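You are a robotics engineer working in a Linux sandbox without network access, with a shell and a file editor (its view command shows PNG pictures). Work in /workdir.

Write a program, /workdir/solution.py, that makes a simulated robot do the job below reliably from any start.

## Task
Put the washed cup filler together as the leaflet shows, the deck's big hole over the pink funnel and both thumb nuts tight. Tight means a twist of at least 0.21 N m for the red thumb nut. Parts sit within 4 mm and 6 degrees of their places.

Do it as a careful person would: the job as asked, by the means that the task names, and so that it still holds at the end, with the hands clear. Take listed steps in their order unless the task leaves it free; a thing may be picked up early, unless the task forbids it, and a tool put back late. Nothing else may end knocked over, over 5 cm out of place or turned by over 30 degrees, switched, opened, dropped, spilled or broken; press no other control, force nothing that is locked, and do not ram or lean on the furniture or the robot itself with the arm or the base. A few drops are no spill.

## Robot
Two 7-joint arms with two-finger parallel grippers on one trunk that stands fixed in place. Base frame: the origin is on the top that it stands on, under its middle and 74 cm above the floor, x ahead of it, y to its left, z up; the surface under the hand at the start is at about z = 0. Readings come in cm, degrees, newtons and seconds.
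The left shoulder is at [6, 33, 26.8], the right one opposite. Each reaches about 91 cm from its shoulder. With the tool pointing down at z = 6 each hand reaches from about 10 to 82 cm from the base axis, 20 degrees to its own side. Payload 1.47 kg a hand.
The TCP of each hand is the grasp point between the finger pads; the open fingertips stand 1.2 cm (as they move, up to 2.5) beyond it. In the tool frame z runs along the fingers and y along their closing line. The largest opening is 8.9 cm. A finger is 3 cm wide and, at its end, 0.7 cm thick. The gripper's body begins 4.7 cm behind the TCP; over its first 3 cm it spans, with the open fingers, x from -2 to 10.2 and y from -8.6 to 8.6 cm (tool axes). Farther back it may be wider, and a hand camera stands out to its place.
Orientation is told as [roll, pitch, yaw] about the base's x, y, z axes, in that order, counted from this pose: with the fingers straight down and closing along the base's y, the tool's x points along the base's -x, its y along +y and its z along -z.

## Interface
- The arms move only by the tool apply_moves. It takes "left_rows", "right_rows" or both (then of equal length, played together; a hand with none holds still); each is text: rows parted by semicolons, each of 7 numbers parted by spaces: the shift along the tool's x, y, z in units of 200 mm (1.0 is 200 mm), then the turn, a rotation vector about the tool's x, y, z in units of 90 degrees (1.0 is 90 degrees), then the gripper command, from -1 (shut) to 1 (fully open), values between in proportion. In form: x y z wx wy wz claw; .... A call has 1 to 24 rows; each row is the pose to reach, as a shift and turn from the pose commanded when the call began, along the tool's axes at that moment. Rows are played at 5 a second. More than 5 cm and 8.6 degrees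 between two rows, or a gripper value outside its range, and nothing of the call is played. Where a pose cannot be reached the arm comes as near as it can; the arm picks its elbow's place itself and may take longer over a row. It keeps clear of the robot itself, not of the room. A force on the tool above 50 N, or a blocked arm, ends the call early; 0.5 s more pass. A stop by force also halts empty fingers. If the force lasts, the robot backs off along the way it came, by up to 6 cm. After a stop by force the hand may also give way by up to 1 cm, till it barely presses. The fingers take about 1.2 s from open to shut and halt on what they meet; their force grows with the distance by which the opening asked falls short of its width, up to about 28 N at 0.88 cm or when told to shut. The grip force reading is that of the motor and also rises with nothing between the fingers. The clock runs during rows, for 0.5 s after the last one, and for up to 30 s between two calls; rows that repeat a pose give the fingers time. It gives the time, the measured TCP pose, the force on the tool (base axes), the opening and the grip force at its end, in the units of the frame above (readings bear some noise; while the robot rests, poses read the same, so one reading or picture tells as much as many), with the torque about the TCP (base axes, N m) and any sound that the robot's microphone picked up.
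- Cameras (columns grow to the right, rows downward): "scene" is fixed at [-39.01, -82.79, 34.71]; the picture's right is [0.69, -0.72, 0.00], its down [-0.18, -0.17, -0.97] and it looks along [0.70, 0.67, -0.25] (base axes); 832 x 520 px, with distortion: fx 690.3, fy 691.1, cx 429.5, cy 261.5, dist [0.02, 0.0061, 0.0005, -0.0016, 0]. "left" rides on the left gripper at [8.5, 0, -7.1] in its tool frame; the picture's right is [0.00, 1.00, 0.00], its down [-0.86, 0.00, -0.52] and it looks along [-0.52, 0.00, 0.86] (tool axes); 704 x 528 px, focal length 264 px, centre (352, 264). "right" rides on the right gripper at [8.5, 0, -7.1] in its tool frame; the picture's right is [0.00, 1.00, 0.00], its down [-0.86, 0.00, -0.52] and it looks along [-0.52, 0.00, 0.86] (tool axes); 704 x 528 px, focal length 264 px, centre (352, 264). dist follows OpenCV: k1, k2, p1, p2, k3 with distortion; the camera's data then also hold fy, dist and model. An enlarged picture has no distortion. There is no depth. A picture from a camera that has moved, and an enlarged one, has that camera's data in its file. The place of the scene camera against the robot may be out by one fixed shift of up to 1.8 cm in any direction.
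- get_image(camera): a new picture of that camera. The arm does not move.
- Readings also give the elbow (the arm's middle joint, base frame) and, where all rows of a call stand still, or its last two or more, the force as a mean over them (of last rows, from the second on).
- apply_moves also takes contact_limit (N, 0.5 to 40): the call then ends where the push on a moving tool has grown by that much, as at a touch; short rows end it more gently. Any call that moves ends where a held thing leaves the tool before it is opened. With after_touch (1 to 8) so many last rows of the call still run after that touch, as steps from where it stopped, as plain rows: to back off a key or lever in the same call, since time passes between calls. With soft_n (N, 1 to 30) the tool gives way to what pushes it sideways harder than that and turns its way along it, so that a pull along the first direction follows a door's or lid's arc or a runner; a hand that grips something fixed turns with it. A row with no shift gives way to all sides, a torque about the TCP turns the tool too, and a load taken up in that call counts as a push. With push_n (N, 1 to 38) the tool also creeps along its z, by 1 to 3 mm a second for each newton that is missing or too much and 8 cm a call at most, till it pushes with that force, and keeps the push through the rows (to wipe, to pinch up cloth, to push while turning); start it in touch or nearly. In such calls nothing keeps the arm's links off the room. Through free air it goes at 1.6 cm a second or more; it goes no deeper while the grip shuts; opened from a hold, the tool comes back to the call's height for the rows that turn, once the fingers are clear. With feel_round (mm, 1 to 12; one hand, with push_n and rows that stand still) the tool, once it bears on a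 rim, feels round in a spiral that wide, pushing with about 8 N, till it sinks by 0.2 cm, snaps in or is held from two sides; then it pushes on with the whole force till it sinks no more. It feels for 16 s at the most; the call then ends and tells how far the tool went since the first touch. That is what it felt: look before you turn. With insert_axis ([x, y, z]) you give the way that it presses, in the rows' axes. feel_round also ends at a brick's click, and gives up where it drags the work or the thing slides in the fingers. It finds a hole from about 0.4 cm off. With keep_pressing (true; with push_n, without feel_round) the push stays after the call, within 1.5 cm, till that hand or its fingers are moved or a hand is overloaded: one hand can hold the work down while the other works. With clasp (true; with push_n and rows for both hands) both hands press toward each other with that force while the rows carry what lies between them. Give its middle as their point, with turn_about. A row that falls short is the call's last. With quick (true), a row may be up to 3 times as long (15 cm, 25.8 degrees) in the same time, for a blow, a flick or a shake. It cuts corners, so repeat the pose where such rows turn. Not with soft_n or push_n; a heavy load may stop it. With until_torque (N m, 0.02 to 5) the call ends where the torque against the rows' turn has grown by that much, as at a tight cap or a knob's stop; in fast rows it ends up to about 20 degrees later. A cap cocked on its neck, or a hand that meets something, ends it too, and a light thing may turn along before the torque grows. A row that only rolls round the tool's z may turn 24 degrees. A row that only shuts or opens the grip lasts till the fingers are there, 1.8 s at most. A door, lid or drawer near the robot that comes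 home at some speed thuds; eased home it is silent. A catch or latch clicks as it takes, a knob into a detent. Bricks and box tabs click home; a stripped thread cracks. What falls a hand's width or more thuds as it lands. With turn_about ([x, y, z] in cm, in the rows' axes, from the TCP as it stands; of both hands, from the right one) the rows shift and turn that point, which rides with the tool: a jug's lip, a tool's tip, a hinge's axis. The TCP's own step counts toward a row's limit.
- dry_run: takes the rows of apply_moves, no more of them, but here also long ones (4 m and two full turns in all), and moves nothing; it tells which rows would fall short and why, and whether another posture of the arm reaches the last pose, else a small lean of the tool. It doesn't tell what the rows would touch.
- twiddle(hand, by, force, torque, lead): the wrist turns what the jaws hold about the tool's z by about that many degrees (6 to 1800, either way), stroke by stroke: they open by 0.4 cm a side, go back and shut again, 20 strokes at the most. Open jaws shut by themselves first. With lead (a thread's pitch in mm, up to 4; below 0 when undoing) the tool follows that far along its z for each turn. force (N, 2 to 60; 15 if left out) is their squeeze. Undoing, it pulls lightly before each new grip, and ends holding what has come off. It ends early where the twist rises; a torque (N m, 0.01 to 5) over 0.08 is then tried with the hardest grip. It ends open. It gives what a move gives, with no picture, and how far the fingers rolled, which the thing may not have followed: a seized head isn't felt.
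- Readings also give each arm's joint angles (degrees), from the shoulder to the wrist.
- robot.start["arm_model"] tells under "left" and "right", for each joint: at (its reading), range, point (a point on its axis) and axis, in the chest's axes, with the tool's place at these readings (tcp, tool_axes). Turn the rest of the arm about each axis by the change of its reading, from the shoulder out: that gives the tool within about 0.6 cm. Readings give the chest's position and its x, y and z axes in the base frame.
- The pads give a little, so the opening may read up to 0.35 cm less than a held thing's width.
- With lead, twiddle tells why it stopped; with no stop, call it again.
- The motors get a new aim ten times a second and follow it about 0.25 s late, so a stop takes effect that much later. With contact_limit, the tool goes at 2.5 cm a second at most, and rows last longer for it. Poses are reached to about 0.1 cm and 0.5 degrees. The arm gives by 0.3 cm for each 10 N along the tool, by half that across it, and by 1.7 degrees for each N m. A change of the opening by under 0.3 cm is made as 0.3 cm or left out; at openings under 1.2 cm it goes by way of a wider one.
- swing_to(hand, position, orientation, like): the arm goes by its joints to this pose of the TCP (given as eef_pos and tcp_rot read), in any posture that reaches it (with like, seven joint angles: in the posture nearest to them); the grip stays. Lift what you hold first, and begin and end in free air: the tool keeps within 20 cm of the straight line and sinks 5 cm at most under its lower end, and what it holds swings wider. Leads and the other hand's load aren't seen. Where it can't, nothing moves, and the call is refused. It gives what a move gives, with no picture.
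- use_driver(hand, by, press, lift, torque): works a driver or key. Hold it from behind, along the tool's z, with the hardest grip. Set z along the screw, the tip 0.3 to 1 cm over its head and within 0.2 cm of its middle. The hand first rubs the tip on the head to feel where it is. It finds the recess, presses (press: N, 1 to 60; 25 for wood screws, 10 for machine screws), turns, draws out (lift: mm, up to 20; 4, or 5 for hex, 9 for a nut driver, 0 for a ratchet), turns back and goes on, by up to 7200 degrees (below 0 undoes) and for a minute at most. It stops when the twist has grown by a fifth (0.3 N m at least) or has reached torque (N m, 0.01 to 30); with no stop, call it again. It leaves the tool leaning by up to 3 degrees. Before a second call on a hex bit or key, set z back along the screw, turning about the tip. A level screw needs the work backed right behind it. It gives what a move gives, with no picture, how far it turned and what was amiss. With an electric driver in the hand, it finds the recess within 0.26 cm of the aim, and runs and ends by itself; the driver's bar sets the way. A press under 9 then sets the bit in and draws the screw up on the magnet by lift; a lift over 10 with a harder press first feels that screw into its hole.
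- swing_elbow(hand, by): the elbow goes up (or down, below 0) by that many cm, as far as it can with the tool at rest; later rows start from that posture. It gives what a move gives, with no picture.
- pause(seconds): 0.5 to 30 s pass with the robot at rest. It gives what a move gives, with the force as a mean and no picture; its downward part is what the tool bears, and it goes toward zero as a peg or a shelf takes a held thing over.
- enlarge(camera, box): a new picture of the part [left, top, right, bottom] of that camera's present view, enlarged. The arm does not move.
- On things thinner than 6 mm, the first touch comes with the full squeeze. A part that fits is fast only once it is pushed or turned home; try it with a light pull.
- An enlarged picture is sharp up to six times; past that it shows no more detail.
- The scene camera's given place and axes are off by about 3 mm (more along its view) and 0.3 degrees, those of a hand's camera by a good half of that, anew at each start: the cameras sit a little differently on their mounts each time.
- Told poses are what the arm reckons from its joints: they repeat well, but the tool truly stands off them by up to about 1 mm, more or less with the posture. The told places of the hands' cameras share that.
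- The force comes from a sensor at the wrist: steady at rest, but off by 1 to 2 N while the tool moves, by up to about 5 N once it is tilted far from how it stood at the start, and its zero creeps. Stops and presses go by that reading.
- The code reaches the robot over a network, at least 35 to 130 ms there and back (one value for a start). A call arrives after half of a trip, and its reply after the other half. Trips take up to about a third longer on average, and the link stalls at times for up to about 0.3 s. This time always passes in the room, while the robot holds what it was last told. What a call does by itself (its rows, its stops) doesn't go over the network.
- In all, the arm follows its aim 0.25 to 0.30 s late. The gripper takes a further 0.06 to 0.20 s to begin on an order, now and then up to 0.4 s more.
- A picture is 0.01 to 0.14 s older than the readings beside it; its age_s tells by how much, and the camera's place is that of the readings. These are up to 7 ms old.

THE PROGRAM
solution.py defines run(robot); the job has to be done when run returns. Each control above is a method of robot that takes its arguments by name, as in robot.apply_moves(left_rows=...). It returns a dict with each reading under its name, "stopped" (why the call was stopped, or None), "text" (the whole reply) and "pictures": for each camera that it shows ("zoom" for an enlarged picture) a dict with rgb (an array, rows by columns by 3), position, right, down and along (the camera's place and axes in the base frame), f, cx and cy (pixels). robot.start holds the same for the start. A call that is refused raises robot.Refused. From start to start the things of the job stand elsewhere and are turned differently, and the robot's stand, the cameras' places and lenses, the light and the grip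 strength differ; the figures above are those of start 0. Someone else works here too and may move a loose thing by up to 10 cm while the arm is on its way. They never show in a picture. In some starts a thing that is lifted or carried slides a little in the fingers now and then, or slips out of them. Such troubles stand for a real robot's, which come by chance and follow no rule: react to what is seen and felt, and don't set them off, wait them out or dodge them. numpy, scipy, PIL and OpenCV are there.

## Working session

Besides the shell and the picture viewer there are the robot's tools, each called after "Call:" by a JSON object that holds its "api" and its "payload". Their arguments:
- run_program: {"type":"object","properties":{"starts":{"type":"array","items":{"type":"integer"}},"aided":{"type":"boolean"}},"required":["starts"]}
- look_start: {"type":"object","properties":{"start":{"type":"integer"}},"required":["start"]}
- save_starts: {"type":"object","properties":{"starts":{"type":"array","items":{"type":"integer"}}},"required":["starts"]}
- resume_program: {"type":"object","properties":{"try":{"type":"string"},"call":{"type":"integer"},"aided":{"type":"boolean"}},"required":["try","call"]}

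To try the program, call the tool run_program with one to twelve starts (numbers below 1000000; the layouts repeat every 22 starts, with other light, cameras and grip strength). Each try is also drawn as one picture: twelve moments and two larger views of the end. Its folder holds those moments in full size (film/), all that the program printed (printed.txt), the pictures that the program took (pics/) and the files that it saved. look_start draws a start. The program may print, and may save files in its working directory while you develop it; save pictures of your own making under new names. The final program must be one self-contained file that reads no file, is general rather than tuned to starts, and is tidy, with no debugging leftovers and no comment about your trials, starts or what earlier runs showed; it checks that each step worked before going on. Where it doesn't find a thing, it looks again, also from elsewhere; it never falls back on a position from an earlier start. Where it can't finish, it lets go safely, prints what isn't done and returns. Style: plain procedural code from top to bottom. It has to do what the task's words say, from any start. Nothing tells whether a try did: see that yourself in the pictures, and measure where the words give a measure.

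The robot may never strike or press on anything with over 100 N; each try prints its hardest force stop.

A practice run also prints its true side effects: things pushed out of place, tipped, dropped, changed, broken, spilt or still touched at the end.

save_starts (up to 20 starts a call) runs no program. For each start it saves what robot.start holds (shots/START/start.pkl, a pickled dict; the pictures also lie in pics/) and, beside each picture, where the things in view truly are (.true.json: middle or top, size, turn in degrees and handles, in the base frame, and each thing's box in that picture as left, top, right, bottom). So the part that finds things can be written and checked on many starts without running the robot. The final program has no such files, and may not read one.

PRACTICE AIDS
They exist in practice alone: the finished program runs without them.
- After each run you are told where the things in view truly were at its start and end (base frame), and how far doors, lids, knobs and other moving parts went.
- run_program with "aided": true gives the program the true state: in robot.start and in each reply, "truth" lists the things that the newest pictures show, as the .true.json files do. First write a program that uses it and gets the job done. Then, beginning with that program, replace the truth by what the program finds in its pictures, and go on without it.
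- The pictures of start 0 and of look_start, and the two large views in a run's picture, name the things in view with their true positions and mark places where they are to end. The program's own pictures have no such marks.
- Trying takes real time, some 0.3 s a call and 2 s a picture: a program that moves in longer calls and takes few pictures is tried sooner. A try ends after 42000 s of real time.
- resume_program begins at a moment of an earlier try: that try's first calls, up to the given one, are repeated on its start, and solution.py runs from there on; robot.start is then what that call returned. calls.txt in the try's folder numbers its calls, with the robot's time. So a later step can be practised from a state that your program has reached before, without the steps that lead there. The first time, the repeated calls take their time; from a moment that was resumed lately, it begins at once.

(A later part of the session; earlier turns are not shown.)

Call:
{"api": "resume_program", "payload": {"try": "018_start7", "call": 399}}

```text
start 7: the program ran to its end; ended at 8117 s after 5303 calls; force stops 0; side effects: filler hopper on the floor; picture: runs/021_start7/film.png
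truly, at the start (base frame, cm): filler frame middle [29.4, -33.0, 9.9], turned -90.0 degrees; filler funnel middle [43.7, 3.6, 2.6], turned -119.0 degrees; filler leg middle [14.7, 5.6, 7.2], turned -88.0 degrees; filler leg middle [19.1, 5.7, 7.2], turned -88.0 degrees; filler leg middle [23.4, 5.8, 7.2], turned -88.0 degrees; filler deck middle [24.3, -11.5, 1.3], turned -50.0 degrees; cup wheel middle [43.0, -11.0, 1.1], turned -78.0 degrees; portion tube middle [20.0, -46.3, 1.4], turned -71.0 degrees; portion tube middle [14.5, -56.0, 1.4], turned -83.0 degrees; portion tube middle [6.8, -59.8, 1.4], turned -67.0 degrees; portion tube middle [27.0, -48.1, 1.4], turned -94.0 degrees; portion tube middle [27.2, -55.3, 1.4], turned -84.0 degrees; portion tube middle [22.3, -62.8, 1.4], turned -111.0 degrees; cover wheel middle [41.0, -52.6, 1.0], turned -65.0 degrees; hopper bridge middle [18.8, -70.7, 0.5], turned -90.0 degrees; filler hopper middle [49.4, -69.4, 4.9], turned -84.0 degrees
truly, at the end (base frame, cm): filler frame middle [29.4, -33.0, 9.9], turned -90.0 degrees; filler funnel middle [22.5, -33.0, 9.6], turned -159.0 degrees; filler leg middle [24.7, -38.4, 7.0], turned 173.0 degrees; filler leg middle [34.0, -33.0, 7.0], turned -121.0 degrees; filler deck middle [27.8, -33.0, 13.8], turned -90.0 degrees; cup wheel middle [27.9, -33.1, 14.2], turned -90.0 degrees; portion tube middle [30.4, -37.6, 14.6], turned 40.0 degrees; portion tube middle [25.3, -37.7, 14.6], turned -33.0 degrees; portion tube middle [25.3, -28.7, 14.6], turned 52.0 degrees; portion tube middle [22.7, -33.2, 14.6], turned -14.0 degrees; portion tube middle [30.5, -28.7, 14.6], turned -43.0 degrees; portion tube middle [33.1, -33.1, 14.6], turned -20.0 degrees; cover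 wheel middle [27.8, -33.1, 16.3], turned -29.0 degrees; hopper bridge middle [33.1, -33.0, 18.0], turned -90.0 degrees; filler hopper middle [22.1, -114.0, -70.5], turned 81.0 degrees; red thumb nut middle [27.8, -33.0, 19.2], turned 40.0 degrees
Step 15: the nut does not sit in its place.
Step 15: the right arm did not get where it was sent (stopped in row 7 (right hand): the held thing left the tool; the commanded pose is now the measured one).
Step 15: no way was found to take the nut to its place.
Step 15: no way was found to take the nut to its place.
Step 15: no way was found to take the nut to its place.
Step 15: no way was found to take the nut to its place.
Step 15: no way was found to take the nut to its place.
Step 15: no way was found to take the nut to its place.
Not done. Still to be fitted: nut, nut, hopper.
```

```bash
cd /workdir && sed 's/\[v[0-9]*\]//g' runs/021_start7/log.txt | cut -c1-190
```

```text
== 14 nut time 528 calls 399
grasp right cost 4.4 lean 0 pick [ 45.  56. 126.] 180 put [22. -0. 90.] 180 yaw 270 j3 -4.8
   before grasp [30.91  3.81  0.  ] moved [0.03 0.  ] fit 0.91
   width 2.81 27.4 [0.5, -0.6, 0.7]
   in hand [ 0.    0.   -0.02] [ 0.1 -0.   0. ] fit 0.94 2.81
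   assembly True [ 27.86 -33.28] 0.46 fit 0.90
   assembly False [ 27.86 -33.12] 0.51 fit 0.76
   in hand [0.   0.03 0.02] [ 0.  0. -0.] fit 0.91 2.81
   local [0.03 0.01 0.  ] fit 0.89
   stopped: stopped in row 7 (right hand): the force on the tool changed by as much as was asked; the commanded  [0.7, -0.5, 0.6] [27.79, -33.03, 22.03]
   pressed, left 0.07 [0.7, -0.5, 0.6] [0.12, 0.09, 0.01]
   twiddle None 1120.0 7 [27.79, -32.98, 21.64] [-0.3, 0.4, 50.1] 4.21 0.53, 0.54] | right_wrist_torque: [0.05, 0.08, 0.0] | right_grip_width: 4.21 | right_grip_force: 0.0 | right_joint angl
   twiddle None 950.0 6 [27.8, -32.98, 21.29] [-0.2, -0.1, -0.4] 4.21 1, -0.75, 0.8] | right_wrist_torque: [0.1, 0.12, 0.0] | right_grip_width: 4.21 | right_grip_force: 0.2 | right_joint ang
   twiddle the twist at the wrist rose to the torque asked for 87.0 3 [27.81, -32.99, 21.25] [0.1, 0.5, 137.2] 4.16 grip_width: 4.16 | right_grip_force: 0.0 | right_joint angles: [-6.2, -55.
   check [-0.03  0.07  0.15] [-0.3 -0.1 -0. ] fit 0.88
   assembly True [ 27.87 -33.25] 0.5 fit 0.85
   assembly False [ 27.84 -33.07] 0.35 fit 0.85
   check [-0.01  0.12  0.2 ] [ 0.2 -0.1 -0. ] fit 0.95
TROUBLE the nut does not sit in its place
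== 14 nut time 713 calls 427
   hope nut [ 25.4 -34.9  14.7] 90 likely 0.44
   hope nut [ 22.1 -33.4  14.7] 90 likely 0.41
   hope nut [ 25.7 -34.9  14.1] 0 likely 0.39
   hope nut [ 15.7 -36.8   1.8] 90 likely 0.38
   hope nut [ 20.2 -38.3   1.8] 90 likely 0.38
   stray nut [ 19.58 -37.76   2.  ] tilt 86.9 fit 0.82 False
   stray nut [ 17.28 -35.98   2.05] tilt 82.8 fit 0.78 False
   stray nut [ 21.92 -33.5   14.24] tilt 79.4 fit 0.43 False
   stray nut [ 26.17 -35.33  13.55] tilt 16.6 fit 0.33 False
   stray nut [ 25.08 -35.22  14.68] tilt 90.1 fit 0.00 False
   spots [array([34., -4.,  0.]), array([22., -8.,  0.]), array([ 41., -14.,   0.]), array([43.,  4.,  0.])]
no way for nut cost 43.7
no way for nut cost 44.0
no way for nut cost 43.7
no way for nut cost 43.6
   spots [array([34., -4.,  0.]), array([22., -8.,  0.]), array([ 41., -14.,   0.]), array([43.,  4.,  0.])]
grasp right cost 0.2 lean 0 pick [ 52. -42. 248.] 180 put [ 36.  43. 243.] 180 yaw 160 j3 -9.7
   before grasp [ 49.39 -69.41  -0.  ] moved [0.06 0.  ] fit 0.69
   width 0.68 27.6 [1.3, -0.9, 0.9]
   heard thud 743.2
   stopped: stopped in row 7 (right hand): the held thing left the tool; the commanded pose is now the measured  [1.1, -1.0, 1.2] [49.24, -57.02, 32.88]
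TROUBLE the right arm did not get where it was sent (stopped in row 7 (right hand): the held thing left the tool; the commanded pose is now the measured one)
   heard thud, thud, thud 744.8
== 14 nut time 745 calls 454
   hope hopper [ 54.3 -33.6   4.1] 68 likely 0.54
   hope hopper [ 57.2 -47.7   4.1] 68 likely 0.48
   hope hopper [ 61.1 -33.4   4.1] 68 likely 0.46
   hope hopper [ 62.6 -52.2   4.1] 68 likely 0.42
   hope hopper [ 58.3 -52.9   5.3] 0 likely 0.42
   stray hopper [ 61.31 -48.03   2.74] tilt 72.8 fit 0.41 False
   stray hopper [ 64.75 -35.71   2.33] tilt 67.1 fit 0.27 False
   stray hopper [ 60.99 -34.58   5.01] tilt 82.2 fit 0.24 False
   stray hopper [ 67.16 -52.61   2.62] tilt 69.5 fit 0.20 False
   stray hopper [ 59.81 -52.99   1.25] tilt 23.4 fit 0.20 False
   hope hopper [ 56.8 -44.3   4.1] 68 likely 0.51
   hope hopper [ 65.7 -59.5   4.1] 68 likely 0.47
   hope hopper [ 57.3 -41.2   5.3] 0 likely 0.46
   hope hopper [ 56.7 -36.9   4.1] 68 likely 0.44
   hope hopper [ 58.9 -55.1   4.1] 68 likely 0.44
   stray hopper [ 60.91 -36.97   3.75] tilt 82.6 fit 0.58 False
   stray hopper [ 60.85 -46.07   1.06] tilt 78.2 fit 0.35 False
   stray hopper [ 56.81 -39.95   2.13] tilt 7.7 fit 0.34 False
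   stray hopper [ 60.47 -48.65   5.44] tilt 72.5 fit 0.32 False
   stray hopper [ 68.37 -54.84   2.21] tilt 72.5 fit 0.16 False
   hope hopper [ 67.3 -46.8   4.1] 68 likely 0.54
   hope hopper [ 59.9 -36.5   4.1] 68 likely 0.51
   hope hopper [ 67.3 -33.1   4.1] 68 likely 0.50
   hope hopper [ 55.7 -51.8   5.3] 0 likely 0.49
   hope hopper [ 54.5 -51.1   4.1] 68 likely 0.46
   stray hopper [ 62.76 -40.34   3.03] tilt 69.5 fit 0.37 False
   stray hopper [ 63.01 -46.37   0.76] tilt 66.8 fit 0.37 False
   stray hopper [ 62.75 -32.58   1.47] tilt 66.8 fit 0.35 False
   stray hopper [ 55.86 -51.62   0.66] tilt 1.1 fit 0.18 False
   stray hopper [ 54.72 -46.28  -2.75] tilt 50.6 fit 0.16 False
   hope hopper [ 60.7 -58.2   4.1] 68 likely 0.56
   hope hopper [ 66.1 -64.1   4.1] 68 likely 0.54
   hope hopper [28.  19.9  4.1] 68 likely 0.48
   hope hopper [ 57.9 -50.1   4.1] 68 likely 0.48
   hope hopper [ 35.3 -32.5  18.2] 0 likely 0.45
   stray hopper [ 69.99 -61.6    1.6 ] tilt 67.2 fit 0.45 False
   stray hopper [33.42 21.47  3.69] tilt 74.9 fit 0.39 False
   stray hopper [ 61.82 -49.02   3.26] tilt 67.2 fit 0.27 False
   stray hopper [ 63.24 -54.8   -0.73] tilt 68.1 fit 0.23 False
   stray hopper [ 32.9  -33.93  12.82] tilt 13.4 fit 0.23 True
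   hope hopper [33.5 29.1  4.1] 68 likely 0.62
   hope hopper [33.5 22.7  4.1] 68 likely 0.58
   hope hopper [26.1 27.8  4.1] 68 likely 0.54
   hope hopper [60.7 40.4  4.1] 68 likely 0.51
   hope hopper [26.  21.8  5.3] 0 likely 0.48
   stray hopper [38.25 28.68  2.17] tilt 65.0 fit 0.47 False
   stray hopper [36.03 22.36 -0.19] tilt 63.2 fit 0.37 False
   stray hopper [63.95 37.04  1.61] tilt 68.1 fit 0.33 False
   stray hopper [31.43 28.41  3.32] tilt 65.3 fit 0.30 False
   stray hopper [25.22 23.05 -2.57] tilt 9.2 fit 0.22 False
   hope hopper [29.8 24.3  4.1] 68 likely 0.54
   hope hopper [30.2 31.9  4.1] 68 likely 0.52
   hope hopper [ 56.2 -22.9   4.1] 68 likely 0.52
   hope hopper [ 64.6 -29.2   4.1] 68 likely 0.49
   hope hopper [26.  22.4  5.3] 0 likely 0.45
   stray hopper [ 67.13 -25.48   2.53] tilt 69.6 fit 0.55 False
   stray hopper [24.54 31.65  5.44] tilt 81.8 fit 0.53 False
   stray hopper [ 59.15 -19.37   2.32] tilt 69.7 fit 0.51 False
   stray hopper [25.17 23.76  1.09] tilt 76.1 fit 0.41 False
   stray hopper [26.16 21.16  0.26] tilt 11.4 fit 0.26 False
   hope hopper [ 53.3 -48.3   4.1] 68 likely 0.48
   hope hopper [ 56.  -31.3   4.1] 68 likely 0.45
   hope hopper [ 56.5 -41.7   4.1] 68 likely 0.44
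   hope hopper [ 62.4 -19.8   4.1] 68 likely 0.44
   hope hopper [ 58.8 -24.3   5.3] 0 likely 0.43
   stray hopper [ 50.69 -48.96  -0.58] tilt 65.5 fit 0.39 False
   stray hopper [ 61.43 -31.1    1.63] tilt 68.5 fit 0.24 False
   stray hopper [ 61.04 -42.6    2.08] tilt 68.7 fit 0.21 False
   stray hopper [ 59.22 -24.33   0.01] tilt 1.5 fit 0.18 False
   stray hopper [ 63.67 -16.17   2.11] tilt 62.5 fit 0.17 False
   hope hopper [ 12.2 -37.5   5.3] 0 likely 0.47
   hope hopper [ 29.9 -48.    4.1] 68 likely 0.43
   hope hopper [ 36.2 -34.1   4.1] 68 likely 0.41
   hope hopper [ 31.6 -40.   18.2] 0 likely 0.41
   hope hopper [ 32.8 -42.7  17. ] 68 likely 0.39
   stray hopper [ 31.7  -38.77  14.34] tilt 8.2 fit 0.27 False
   stray hopper [ 11.15 -38.49  -3.38] tilt 17.1 fit 0.27 False
   stray hopper [ 29.63 -52.28   1.94] tilt 68.7 fit 0.25 False
   stray hopper [ 34.45 -46.49  14.66] tilt 65.9 fit 0.22 False
   stray hopper [ 39.45 -37.03   2.3 ] tilt 61.5 fit 0.15 False
   hope hopper [ 56.8 -53.8   4.1] 68 likely 0.54
   hope hopper [ 66.  -41.    4.1] 68 likely 0.53
   hope hopper [ 51.8 -29.7   4.1] 68 likely 0.51
   hope hopper [ 58.3 -40.1   4.1] 68 likely 0.50
   hope hopper [ 59.4 -22.7   5.3] 0 likely 0.42
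   stray hopper [ 60.43 -50.93   2.37] tilt 65.2 fit 0.46 False
   stray hopper [ 69.39 -35.88   1.88] tilt 71.0 fit 0.35 False
   stray hopper [ 61.5  -36.66   2.43] tilt 68.0 fit 0.30 False
   stray hopper [ 59.88 -23.85   2.56] tilt 15.7 fit 0.25 False
   stray hopper [ 47.46 -30.05   1.62] tilt 68.1 fit 0.24 False
   hope hopper [33.5 30.5  4.1] 68 likely 0.73
   hope hopper [33.5 24.2  4.1] 68 likely 0.64
   hope hopper [30.  36.2  4.1] 68 likely 0.57
   hope hopper [27.1 24.6  4.1] 68 likely 0.56
   hope hopper [29.7 34.   5.3] 0 likely 0.48
   stray hopper [36.97 24.73  0.35] tilt 71.2 fit 0.54 False
   stray hopper [37.42 30.63  1.52] tilt 71.1 fit 0.52 False
   stray hopper [34.91 34.71  4.05] tilt 70.0 fit 0.41 False
   stray hopper [31.64 24.01  2.34] tilt 66.4 fit 0.32 False
   stray hopper [30.97 32.9   0.79] tilt 14.1 fit 0.24 False
   hope hopper [29.5 26.6  4.1] 68 likely 0.62
   hope hopper [28.1 35.   4.1] 68 likely 0.56
   hope hopper [33.9 21.7  4.1] 68 likely 0.55
   hope hopper [33.9 31.5  4.1] 68 likely 0.55
   hope hopper [32.3 20.8  5.3] 0 likely 0.42
   stray hopper [35.72 27.05  4.15] tilt 68.7 fit 0.45 False
   stray hopper [37.47 31.75  1.63] tilt 71.6 fit 0.44 False
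   stray hopper [32.69 35.41  2.2 ] tilt 68.4 fit 0.42 False
   stray hopper [38.75 22.    3.43] tilt 68.7 fit 0.41 False
   stray hopper [31.97 21.25  1.17] tilt 9.9 fit 0.25 False
   spots [array([34., -4.,  0.]), array([ 41., -14.,   0.]), array([43.,  4.,  0.]), array([ 39., -58.,   0.])]
no way for nut cost 43.7
no way for nut cost 43.7
no way for nut cost 43.6
no way for nut cost 43.7
   spots [array([34., -4.,  0.]), array([ 41., -14.,   0.]), array([39.,  7.,  0.]), array([ 39., -58.,   0.])]
grasp right cost 0.1 lean 0 pick [ 52.  58. 198.] 180 put [ 40.  46. 196.] 180 yaw 210 j3 11.3
   before grasp [33.19 11.31  0.  ] moved [0.02 0.  ] fit 0.93
   width 2.89 27.8 [0.7, -0.6, 0.6]
   in hand [-0.   -0.01 -0.02] [-0.1  0.   0. ] fit 0.92 2.89
   stopped: stopped in row 11 (right hand): the force on the tool changed by as much as was asked; the commanded [1.2, -0.5, 0.7] [33.95, -4.0, 3.02]
   set down [33.97 -3.98  0.03] 0.0 [1.2, -0.5, 0.7]
   hope hopper [ 54.3 -36.5   4.1] 68 likely 0.55
   hope hopper [ 56.8 -47.8   4.1] 68 likely 0.54
   hope hopper [ 58.5 -55.6   4.1] 68 likely 0.46
   hope hopper [ 60.5 -34.4   4.1] 68 likely 0.45
   hope hopper [ 35.8 -37.3  18.2] 0 likely 0.41
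   stray hopper [ 61.2  -47.27   1.91] tilt 71.2 fit 0.45 False
   stray hopper [ 61.54 -37.12   5.52] tilt 79.9 fit 0.39 False
   stray hopper [ 63.96 -37.03   2.38] tilt 67.4 fit 0.26 False
   stray hopper [ 32.34 -36.93  11.99] tilt 15.8 fit 0.25 False
   stray hopper [ 61.32 -51.95   1.78] tilt 69.6 fit 0.20 False
   hope hopper [ 64.4 -62.    4.1] 68 likely 0.54
   hope hopper [ 58.  -55.2   4.1] 68 likely 0.52
   hope hopper [ 68.8 -66.9   4.1] 68 likely 0.48
   hope hopper [ 56.8 -45.8   4.1] 68 likely 0.46
   hope hopper [ 56.7 -41.2   5.3] 0 likely 0.42
   stray hopper [ 61.14 -45.41   3.45] tilt 79.6 fit 0.45 False
   stray hopper [ 61.22 -51.99   2.26] tilt 67.1 fit 0.27 False
   stray hopper [ 56.1  -41.76  -0.08] tilt 5.6 fit 0.25 False
   stray hopper [ 67.81 -58.6    2.93] tilt 67.1 fit 0.13 False
   stray hopper [ 72.35 -63.54   2.76] tilt 67.1 fit 0.11 False
   hope hopper [ 66.3 -38.    4.1] 68 likely 0.52
   hope hopper [ 66.3 -45.8   4.1] 68 likely 0.52
   hope hopper [ 66.3 -52.7   4.1] 68 likely 0.50
   hope hopper [ 56.2 -51.3   5.3] 0 likely 0.47
   hope hopper [ 57.4 -39.    4.1] 68 likely 0.47
   stray hopper [ 62.38 -45.19   0.86] tilt 67.8 fit 0.37 False
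   stray hopper [ 60.31 -42.1    0.9 ] tilt 72.7 fit 0.35 False
   stray hopper [ 61.58 -52.75   2.8 ] tilt 68.5 fit 0.20 False
   stray hopper [ 57.15 -50.56  -0.74] tilt 6.8 fit 0.18 False
   stray hopper [ 62.14 -37.51   1.14] tilt 68.7 fit 0.18 False
   hope hopper [33.  24.3  4.1] 68 likely 0.61
   hope hopper [25.6 29.6  4.1] 68 likely 0.58
   hope hopper [ 59.3 -56.8   4.1] 68 likely 0.57
   hope hopper [ 63.7 -62.2   4.1] 68 likely 0.52
   hope hopper [ 57.2 -31.2   5.3] 0 likely 0.44
   stray hopper [ 66.38 -59.3    0.62] tilt 66.1 fit 0.41 False
   stray hopper [37.41 24.6   2.64] tilt 69.6 fit 0.40 False
   stray hopper [29.91 30.24  2.58] tilt 75.1 fit 0.39 False
   stray hopper [ 58.6  -32.18  -0.56] tilt 19.5 fit 0.26 False
   stray hopper [ 62.96 -53.99   2.43] tilt 66.1 fit 0.21 False
   hope hopper [34.4 27.1  4.1] 68 likely 0.62
   hope hopper [34.4 34.   4.1] 68 likely 0.59
   hope hopper [28.1 23.8  4.1] 68 likely 0.58
   hope hopper [58.8 38.9  4.1] 68 likely 0.54
   hope hopper [29.7 22.9  5.3] 0 likely 0.44
   stray hopper [37.07 27.6   0.6 ] tilt 66.1 fit 0.48 False
   stray hopper [32.37 24.36  2.22] tilt 65.2 fit 0.38 False
   stray hopper [38.37 35.21  4.93] tilt 88.8 fit 0.29 False
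   stray hopper [28.14 23.36 -2.73] tilt 5.5 fit 0.26 False
   stray hopper [62.68 36.38  3.89] tilt 72.3 fit 0.21 False
   hope hopper [29.3 31.5  4.1] 68 likely 0.55
   hope hopper [29.3 23.2  4.1] 68 likely 0.55
   hope hopper [23.4 28.1  4.1] 68 likely 0.48
   hope hopper [65.5 49.1  4.1] 68 likely 0.45
   hope hopper [26.5 22.4  5.3] 0 likely 0.43
   stray hopper [24.64 31.46  3.95] tilt 83.0 fit 0.49 False
   stray hopper [25.05 23.21  1.98] tilt 82.1 fit 0.44 False
   stray hopper [17.89 28.89  2.66] tilt 86.2 fit 0.39 False
   stray hopper [68.6  45.4   1.99] tilt 72.2 fit 0.31 False
   stray hopper [26.51 22.44  0.89] tilt 0.7 fit 0.21 False
   hope hopper [ 35.9 -27.9  17. ] 68 likely 0.48
   hope hopper [ 59.6 -55.6   4.1] 68 likely 0.46
   hope hopper [ 40.5 -34.1   4.1] 68 likely 0.46
   hope hopper [ 56.5 -43.8   4.1] 68 likely 0.46
   hope hopper [ 56.5 -31.9   4.1] 68 likely 0.44
   stray hopper [ 61.44 -50.26   2.57] tilt 77.2 fit 0.36 False
   stray hopper [ 61.18 -32.4    1.2 ] tilt 66.6 fit 0.26 False
   stray hopper [ 30.9  -27.94  14.78] tilt 73.7 fit 0.18 False
   stray hopper [ 60.3  -41.73  -0.89] tilt 78.0 fit 0.17 False
   stray hopper [ 35.13 -35.3    0.77] tilt 72.6 fit 0.12 False
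   hope hopper [ 12.7 -37.    5.3] 0 likely 0.47
   hope hopper [ 32.1 -39.4  18.2] 0 likely 0.45
   hope hopper [ 33.8 -37.5   4.1] 68 likely 0.42
   hope hopper [ 0.2 -0.8  4.1] 68 likely 0.40
   hope hopper [ 33.  -39.8  17. ] 68 likely 0.39
   stray hopper [ 29.91 -38.66  13.34] tilt 12.7 fit 0.26 False
   stray hopper [ 11.24 -38.25  -3.6 ] tilt 16.6 fit 0.25 False
   stray hopper [-2.19  3.78  1.83] tilt 68.4 fit 0.25 False
   stray hopper [ 34.34 -43.62  15.23] tilt 59.4 fit 0.18 False
   stray hopper [ 35.31 -41.9    1.91] tilt 66.9 fit 0.14 False
   hope hopper [ 57.3 -54.3   4.1] 68 likely 0.57
   hope hopper [ 58.3 -40.1   4.1] 68 likely 0.55
   hope hopper [ 70.5 -44.9   4.1] 68 likely 0.53
   hope hopper [ 58.8 -48.    4.1] 68 likely 0.52
   hope hopper [ 11.7 -26.4   5.3] 0 likely 0.40
   stray hopper [ 61.1  -51.54   2.65] tilt 65.0 fit 0.50 False
   stray hopper [ 62.4  -44.83   2.94] tilt 68.2 fit 0.32 False
   stray hopper [ 61.58 -36.98   2.02] tilt 67.9 fit 0.28 False
   stray hopper [ 72.66 -39.8    3.94] tilt 69.3 fit 0.21 False
   stray hopper [ 11.24 -26.76  -0.  ] tilt 0.9 fit 0.17 False
   hope hopper [33.5 24.7  4.1] 68 likely 0.66
   hope hopper [33.5 31.5  4.1] 68 likely 0.62
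< truncated lines 259-3380 >
...ly 0.54
   hope hopper [29.7 34.   5.3] 0 likely 0.48
   stray hopper [37.27 26.86  2.25] tilt 70.6 fit 0.53 False
   stray hopper [38.17 33.98  2.62] tilt 67.4 fit 0.49 False
   stray hopper [31.67 24.48  1.79] tilt 70.7 fit 0.36 False
   stray hopper [31.25 35.32  1.43] tilt 69.0 fit 0.33 False
   stray hopper [31.17 33.28  0.8 ] tilt 13.1 fit 0.24 False
   hope hopper [33.9 28.1  4.1] 68 likely 0.63
   hope hopper [28.6 23.2  4.1] 68 likely 0.62
   hope hopper [28.1 35.9  4.1] 68 likely 0.56
   hope hopper [24.6 28.7  4.1] 68 likely 0.54
   hope hopper [31.8 20.8  5.3] 0 likely 0.42
   stray hopper [32.71 35.57  2.28] tilt 68.2 fit 0.41 False
   stray hopper [38.12 28.61  3.52] tilt 71.1 fit 0.40 False
   stray hopper [28.74 29.45  0.64] tilt 66.2 fit 0.36 False
   stray hopper [33.31 23.42  2.63] tilt 70.1 fit 0.32 False
   stray hopper [32.98 20.8   3.76] tilt 10.2 fit 0.26 False
   spots [array([26., -8.,  0.]), array([ 41., -11.,   0.]), array([14., -9.,  0.]), array([ 36., -60.,   0.])]
no way for nut cost 44.1
no way for nut cost 43.7
no way for nut cost 44.0
no way for nut cost 43.8
   spots [array([36., -7.,  0.]), array([24., -8.,  0.]), array([ 12., -11.,   0.]), array([44.,  2.,  0.])]
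grasp right cost 0.0 lean 0 pick [ 45.  49. 166.] 180 put [ 40.  41. 169.] 180 yaw 220 j3 169.5
   reckon 0.21 0.25
   before grasp [36.07  0.99  0.  ] moved [0.03 0.  ] fit 0.90
   width 2.89 27.8 [3.9, -2.3, 1.3]
   in hand [ 0.   -0.   -0.02] [ 0.1 -0.  -0. ] fit 0.92 2.89
   stopped: stopped in row 10 (right hand): the force on the tool changed by as much as was asked; the commanded [3.6, -2.7, 1.7] [36.03, -6.93, 2.85]
   set down [36.02 -6.92  0.03] 0.0 [3.6, -2.7, 1.7]
   hope hopper [ 59.6 -35.1   4.1] 68 likely 0.53
   hope hopper [ 60.  -24.7   4.1] 68 likely 0.49
   hope hopper [ 51.7 -36.1   4.1] 68 likely 0.47
   hope hopper [ 51.7 -26.8   4.1] 68 likely 0.46
   hope hopper [ 28.9 -26.    5.3] 0 likely 0.37
   stray hopper [ 62.79 -30.64   4.61] tilt 69.9 fit 0.40 False
   stray hopper [ 46.06 -27.04   2.83] tilt 81.3 fit 0.32 False
   stray hopper [ 47.86 -36.07   2.97] tilt 73.0 fit 0.26 False
   stray hopper [ 62.59 -20.5    3.55] tilt 71.7 fit 0.23 False
   stray hopper [ 28.5  -27.09  -1.25] tilt 7.7 fit 0.22 False
   hope hopper [ 63.3 -26.7   4.1] 68 likely 0.45
   hope hopper [ 56.4 -29.7   4.1] 68 likely 0.45
   hope hopper [ 28.3 -30.5   4.1] 68 likely 0.42
   hope hopper [ 56.3 -21.    4.1] 68 likely 0.42
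   hope hopper [ 59.7 -33.4   5.3] 0 likely 0.38
   stray hopper [ 65.44 -21.36   3.39] tilt 74.2 fit 0.32 False
   stray hopper [ 28.45 -26.6    0.24] tilt 55.4 fit 0.27 False
   stray hopper [ 61.12 -23.05   2.22] tilt 71.0 fit 0.25 False
   stray hopper [ 61.56 -30.85  -0.03] tilt 63.1 fit 0.24 False
   stray hopper [ 62.01 -33.76   0.64] tilt 13.3 fit 0.23 False
   hope hopper [20.9  1.5  4.1] 68 likely 0.36
   hope hopper [ 26.3 -19.3   4.1] 68 likely 0.31
   hope hopper [27.3 13.3  4.1] 68 likely 0.28
   stray hopper [20.85 -2.25  0.85] tilt 67.5 fit 0.35 False
   stray hopper [26.21  7.88  7.41] tilt 89.7 fit 0.12 False
   stray hopper [ 26.22 -15.06   1.51] tilt 67.6 fit 0.11 False
   hope hopper [33.  24.3  4.1] 68 likely 0.63
   hope hopper [25.6 30.2  4.1] 68 likely 0.58
   hope hopper [ 59.3 -56.8   4.1] 68 likely 0.56
   hope hopper [ 63.7 -62.2   4.1] 68 likely 0.52
   hope hopper [ 57.2 -31.2   5.3] 0 likely 0.44
   stray hopper [37.56 24.21  2.56] tilt 67.6 fit 0.42 False
   stray hopper [28.11 32.6   0.37] tilt 72.4 fit 0.39 False
   stray hopper [ 62.96 -54.04   2.36] tilt 66.2 fit 0.38 False
   stray hopper [ 58.59 -32.32  -0.31] tilt 19.5 fit 0.25 False
   stray hopper [ 66.72 -59.02   0.83] tilt 62.7 fit 0.24 False
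   hope hopper [34.4 27.6  4.1] 68 likely 0.61
   hope hopper [34.4 34.   4.1] 68 likely 0.58
   hope hopper [25.1 29.8  4.1] 68 likely 0.56
   hope hopper [28.1 23.8  4.1] 68 likely 0.56
   hope hopper [29.2 21.3  5.3] 0 likely 0.45
   stray hopper [38.53 27.54  2.95] tilt 66.6 fit 0.54 False
   stray hopper [38.75 34.33  1.37] tilt 67.6 fit 0.44 False
   stray hopper [30.67 23.99  0.18] tilt 61.8 fit 0.32 False
   stray hopper [30.31 30.55  2.75] tilt 58.5 fit 0.31 False
   stray hopper [27.55 22.29 -2.75] tilt 12.0 fit 0.24 False
   hope hopper [29.3 23.7  4.1] 68 likely 0.56
   hope hopper [28.8 34.4  4.1] 68 likely 0.54
   hope hopper [ 64.5 -28.7   4.1] 68 likely 0.47
   hope hopper [23.4 28.1  4.1] 68 likely 0.46
   hope hopper [27.  21.3  5.3] 0 likely 0.43
   stray hopper [17.78 28.72  3.06] tilt 91.3 fit 0.43 False
   stray hopper [22.35 33.87  4.44] tilt 80.5 fit 0.42 False
   stray hopper [ 66.87 -24.58   2.6 ] tilt 71.2 fit 0.42 False
   stray hopper [25.02 24.14  3.32] tilt 79.8 fit 0.42 False
   stray hopper [26.67 21.52  0.4 ] tilt 3.7 fit 0.16 False
   hope hopper [ 35.9 -27.9  17. ] 68 likely 0.47
   hope hopper [ 53.3 -48.3   4.1] 68 likely 0.46
   hope hopper [ 56.5 -31.3   4.1] 68 likely 0.46
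   hope hopper [ 60.4 -45.3   4.1] 68 likely 0.45
   hope hopper [ 40.5 -35.1   4.1] 68 likely 0.45
   stray hopper [ 61.   -31.52   2.07] tilt 67.2 fit 0.26 False
   stray hopper [ 48.89 -48.38   1.88] tilt 63.0 fit 0.22 False
   stray hopper [ 62.17 -41.63   1.2 ] tilt 67.5 fit 0.20 False
   stray hopper [ 30.37 -26.57  18.53] tilt 78.5 fit 0.15 False
   stray hopper [ 34.55 -34.78   2.7 ] tilt 72.3 fit 0.12 False
   hope hopper [ 12.7 -37.    5.3] 0 likely 0.44
   hope hopper [ 32.1 -39.4  18.2] 0 likely 0.42
   hope hopper [ 30.7 -40.1   4.1] 68 likely 0.40
   hope hopper [ 0.7 -0.8  4.1] 68 likely 0.40
   hope hopper [ 28.9 -48.    4.1] 68 likely 0.40
   stray hopper [ 28.16 -52.28   1.98] tilt 75.5 fit 0.33 False
   stray hopper [ 33.2  -40.23  13.61] tilt 9.6 fit 0.27 False
   stray hopper [-1.84  3.23  2.01] tilt 67.6 fit 0.24 False
   stray hopper [ 33.55 -43.68   2.34] tilt 69.8 fit 0.18 False
   stray hopper [ 12.08 -36.91  -0.63] tilt 0.7 fit 0.15 False
   hope hopper [ 57.3 -54.3   4.1] 68 likely 0.56
   hope hopper [ 57.8 -39.6   4.1] 68 likely 0.55
   hope hopper [ 67.  -29.2   4.1] 68 likely 0.49
   hope hopper [ 63.2 -62.7   4.1] 68 likely 0.49
   hope hopper [ 11.7 -26.4   5.3] 0 likely 0.42
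   stray hopper [ 60.83 -51.71   1.89] tilt 65.0 fit 0.49 False
   stray hopper [ 70.1  -26.76  -0.67] tilt 72.5 fit 0.30 False
   stray hopper [ 11.66 -28.75  -3.27] tilt 12.4 fit 0.26 False
   stray hopper [ 61.13 -36.59   1.96] tilt 68.4 fit 0.25 False
   stray hopper [ 66.7  -59.49   2.46] tilt 66.3 fit 0.23 False
   hope hopper [33.5 29.1  4.1] 68 likely 0.65
   hope hopper [27.5 25.9  4.1] 68 likely 0.58
   hope hopper [33.5 35.4  4.1] 68 likely 0.54
   hope hopper [33.5 22.6  4.1] 68 likely 0.53
   hope hopper [29.7 27.1  5.3] 0 likely 0.49
   stray hopper [37.96 29.04  2.67] tilt 68.8 fit 0.53 False
   stray hopper [38.05 35.1   2.74] tilt 68.7 fit 0.52 False
   stray hopper [36.75 24.25  0.7 ] tilt 68.4 fit 0.50 False
   stray hopper [31.69 27.51  2.29] tilt 67.6 fit 0.33 False
   stray hopper [29.88 25.49 -0.09] tilt 15.7 fit 0.27 False
   hope hopper [29.  22.6  4.1] 68 likely 0.63
   hope hopper [25.1 34.5  4.1] 68 likely 0.62
   hope hopper [33.  28.1  4.1] 68 likely 0.61
   hope hopper [25.1 28.1  4.1] 68 likely 0.59
   hope hopper [30.7 20.2  5.3] 0 likely 0.43
   stray hopper [35.59 22.77  5.23] tilt 73.1 fit 0.51 False
   stray hopper [29.93 34.09  2.97] tilt 66.4 fit 0.43 False
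   stray hopper [37.66 28.21  2.54] tilt 67.7 fit 0.42 False
   stray hopper [30.   28.59  2.89] tilt 68.9 fit 0.35 False
   stray hopper [30.63 20.15  0.24] tilt 1.0 fit 0.22 False
   spots [array([36.,  7.,  0.]), array([ 42., -16.,   0.]), array([ 13., -12.,   0.]), array([ 27., -67.,   0.])]
no way for nut cost 43.6
no way for nut cost 43.7
no way for nut cost 44.1
no way for nut cost 43.8
   spots [array([36.,  7.,  0.]), array([ 41., -13.,   0.]), array([ 13., -12.,   0.]), array([29., -3.,  0.])]
grasp right cost 0.0 lean 0 pick [ 40.  41. 169.] 180 put [ 50.  53. 171.] 180 yaw 240 j3 167.7
   before grasp [36.05 -6.93  0.  ] moved [0.03 0.  ] fit 0.91
   width 2.89 27.6 [3.8, -2.2, 2.7]
   in hand [-0.    0.06 -0.04] [-0.1  0.  -0. ] fit 0.90 2.89
   stopped: stopped in row 10 (right hand): the force on the tool changed by as much as was asked; the commanded [3.5, -2.6, 2.2] [36.03, 6.97, 2.98]
   set down [36.03  7.    0.07] 0.7 [3.5, -2.6, 2.2]
   hope hopper [ 59.1 -34.6   4.1] 68 likely 0.51
   hope hopper [ 60.5 -25.2   4.1] 68 likely 0.51
   hope hopper [ 57.9 -18.8   4.1] 68 likely 0.47
   hope hopper [ 51.7 -27.7   4.1] 68 likely 0.42
   hope hopper [ 59.7 -22.8   5.3] 0 likely 0.36
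   stray hopper [ 62.01 -30.19   4.2 ] tilt 69.3 fit 0.42 False
   stray hopper [ 63.14 -20.67   2.69] tilt 74.6 fit 0.23 False
   stray hopper [ 58.11 -24.14   0.29] tilt 15.2 fit 0.22 False
   stray hopper [ 60.79 -15.07   0.7 ] tilt 72.4 fit 0.21 False
   stray hopper [ 46.6  -28.24   1.47] tilt 79.5 fit 0.19 False
   hope hopper [ 63.8 -26.7   4.1] 68 likely 0.46
   hope hopper [ 56.4 -18.3   4.1] 68 likely 0.43
   hope hopper [ 60.  -35.1   4.1] 68 likely 0.42
   hope hopper [ 26.3 -25.5   5.3] 0 likely 0.40
   hope hopper [ 51.2 -22.3   4.1] 68 likely 0.40
   stray hopper [ 62.49 -31.03   2.81] tilt 69.9 fit 0.46 False
   stray hopper [ 65.71 -21.86   2.21] tilt 75.4 fit 0.40 False
   stray hopper [ 48.25 -22.79   0.52] tilt 64.3 fit 0.37 False
   stray hopper [ 27.69 -26.55  -0.03] tilt 4.3 fit 0.28 False
   stray hopper [ 58.   -14.09   2.03] tilt 67.0 fit 0.17 False
   hope hopper [21.  -2.4  4.1] 68 likely 0.39
   hope hopper [28.8 11.3  4.1] 68 likely 0.29
   stray hopper [20.95 -7.62  1.95] tilt 76.0 fit 0.31 False
   stray hopper [29.51  7.69  2.12] tilt 61.0 fit 0.16 False
   hope hopper [33.  25.2  4.1] 68 likely 0.61
   hope hopper [28.1 29.6  4.1] 68 likely 0.59
   hope hopper [ 57.8 -54.8   4.1] 68 likely 0.58
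   hope hopper [25.1 35.6  4.1] 68 likely 0.55
   hope hopper [ 57.2 -31.2   5.3] 0 likely 0.46
   stray hopper [29.74 36.98  1.89] tilt 80.6 fit 0.50 False
   stray hopper [37.12 25.59  1.78] tilt 67.6 fit 0.46 False
   stray hopper [31.33 32.17  1.47] tilt 77.8 fit 0.43 False
   stray hopper [ 58.42 -32.27  -0.37] tilt 18.6 fit 0.29 False
   stray hopper [ 61.38 -51.91   2.52] tilt 66.8 fit 0.21 False
   hope hopper [33.5 25.2  4.1] 68 likely 0.65
   hope hopper [28.6 35.5  4.1] 68 likely 0.60
   hope hopper [59.2 39.4  4.1] 68 likely 0.55
   hope hopper [28.1 28.7  4.1] 68 likely 0.54
   hope hopper [28.1 20.8  5.3] 0 likely 0.43
   stray hopper [38.4  24.66  3.4 ] tilt 71.2 fit 0.38 False
   stray hopper [63.5  36.38  2.94] tilt 66.6 fit 0.35 False
   stray hopper [32.53 29.19  2.11] tilt 68.0 fit 0.34 False
   stray hopper [32.98 36.15  1.93] tilt 66.8 fit 0.32 False
   stray hopper [29.13 21.49 -0.09] tilt 20.3 fit 0.23 False
   hope hopper [29.8 28.6  4.1] 68 likely 0.57
   hope hopper [30.3 22.   4.1] 68 likely 0.53
   hope hopper [33.7 35.   4.1] 68 likely 0.50
   hope hopper [ 56.2 -22.8   4.1] 68 likely 0.46
   hope hopper [26.5 21.8  5.3] 0 likely 0.45
   stray hopper [ 58.21 -18.46   2.75] tilt 72.1 fit 0.53 False
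   stray hopper [27.8  35.05  2.77] tilt 78.4 fit 0.52 False
   stray hopper [25.77 22.92  1.86] tilt 72.3 fit 0.45 False
   stray hopper [25.87 28.73  1.71] tilt 72.2 fit 0.43 False
   stray hopper [26.53 21.93  0.5 ] tilt 0.1 fit 0.23 False
   hope hopper [ 56.7 -53.7   4.1] 68 likely 0.51
   hope hopper [ 10.1 -30.6   5.3] 0 likely 0.49
   hope hopper [ 59.9 -45.3   4.1] 68 likely 0.46
   hope hopper [ 68.4 -48.8   4.1] 68 likely 0.46
   hope hopper [ 62.1 -57.7   4.1] 68 likely 0.46
   stray hopper [ 59.13 -49.73   2.35] tilt 70.9 fit 0.34 False
   stray hopper [ 69.55 -43.78   2.68] tilt 75.0 fit 0.31 False
   stray hopper [ 10.18 -31.91  -2.44] tilt 9.0 fit 0.26 False
   stray hopper [ 65.76 -54.4    0.63] tilt 71.2 fit 0.21 False
   stray hopper [ 59.05 -40.43   5.37] tilt 84.2 fit 0.17 False
   hope hopper [ 0.1 -0.8  4.1] 68 likely 0.41
   hope hopper [ 31.6 -38.4  18.2] 0 likely 0.41
   hope hopper [ 12.2 -36.5   5.3] 0 likely 0.40
   hope hopper [ 29.2 -39.6   4.1] 68 likely 0.40
   hope hopper [ 33.  -39.8  17. ] 68 likely 0.39
   stray hopper [ 35.15 -44.41  17.49] tilt 56.4 fit 0.26 False
   stray hopper [ 30.19 -38.28  12.77] tilt 10.5 fit 0.25 False
   stray hopper [-2.05  4.82  1.29] tilt 68.8 fit 0.24 False
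   stray hopper [ 31.31 -43.17   1.69] tilt 64.5 fit 0.20 False
   stray hopper [ 12.61 -35.57  -1.58] tilt 9.8 fit 0.17 False
   hope hopper [ 58.3 -55.8   4.1] 68 likely 0.58
   hope hopper [ 58.3 -40.1   4.1] 68 likely 0.55
   hope hopper [ 59.3 -48.5   4.1] 68 likely 0.55
   hope hopper [ 59.1 -24.3   4.1] 68 likely 0.52
   hope hopper [ 11.1 -25.9   5.3] 0 likely 0.37
   stray hopper [ 62.04 -53.99   1.06] tilt 64.9 fit 0.47 False
   stray hopper [ 62.03 -19.12   5.88] tilt 73.9 fit 0.41 False
   stray hopper [ 62.67 -45.19   5.46] tilt 75.8 fit 0.33 False
   stray hopper [ 61.71 -37.55   1.4 ] tilt 67.6 fit 0.26 False
   stray hopper [ 11.33 -27.17  -2.79] tilt 13.0 fit 0.23 False
   hope hopper [33.  25.2  4.1] 68 likely 0.62
   hope hopper [33.5 33.1  4.1] 68 likely 0.60
   hope hopper [26.6 27.8  4.1] 68 likely 0.55
   hope hopper [29.7 24.5  5.3] 0 likely 0.52
   hope hopper [38.8 28.1  4.1] 68 likely 0.52
   stray hopper [36.89 24.72  0.82] tilt 66.5 fit 0.38 False
   stray hopper [37.33 32.98  2.19] tilt 68.0 fit 0.37 False
   stray hopper [42.79 28.55  2.57] tilt 72.7 fit 0.33 False
   stray hopper [31.6  28.33  2.22] tilt 69.2 fit 0.33 False
   stray hopper [30.06 24.6   0.94] tilt 1.1 fit 0.21 False
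   hope hopper [27.6 25.   4.1] 68 likely 0.62
   hope hopper [25.1 32.5  4.1] 68 likely 0.59
   hope hopper [ 11.1 -27.5   5.3] 0 likely 0.45
   hope hopper [26.5 20.2  5.3] 0 likely 0.42
   hope hopper [26.5 27.7  5.3] 0 likely 0.38
   stray hopper [29.86 32.31  2.62] tilt 70.1 fit 0.45 False
   stray hopper [32.6  24.46  3.32] tilt 70.0 fit 0.34 False
   stray hopper [  9.96 -29.12  -1.56] tilt 5.7 fit 0.24 False
   stray hopper [26.11 19.9   0.33] tilt 9.4 fit 0.22 False
   stray hopper [26.25 27.43  0.55] tilt 2.4 fit 0.21 False
   spots [array([35., -6.,  0.]), array([ 15., -10.,   0.]), array([ 39., -55.,   0.]), array([ 42., -16.,   0.])]
no way for nut cost 43.8
no way for nut cost 44.1
no way for nut cost 43.8
no way for nut cost 43.7
   spots [array([34., -4.,  0.]), array([ 41., -14.,   0.]), array([ 15., -10.,   0.]), array([43.,  4.,  0.])]
grasp right cost 0.0 lean 0 pick [ 50.  53. 171.] 180 put [ 40.  46. 174.] 180 yaw 220 j3 164.5
   before grasp [36.02  6.93  0.  ] moved [0.02 0.  ] fit 0.90
   width 2.83 27.6 [3.1, -2.8, 1.7]
   in hand [ 0.   -0.01  0.03] [ 0.2 -0.   0. ] fit 0.96 2.83
   stopped: stopped in row 11 (right hand): the force on the tool changed by as much as was asked; the commanded [2.9, -2.5, 2.2] [34.11, -3.89, 2.99]
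   set down [34.05 -3.95 -0.05] 0.0 [2.9, -2.5, 2.2]
TROUBLE no way was found to take the nut to its place
```

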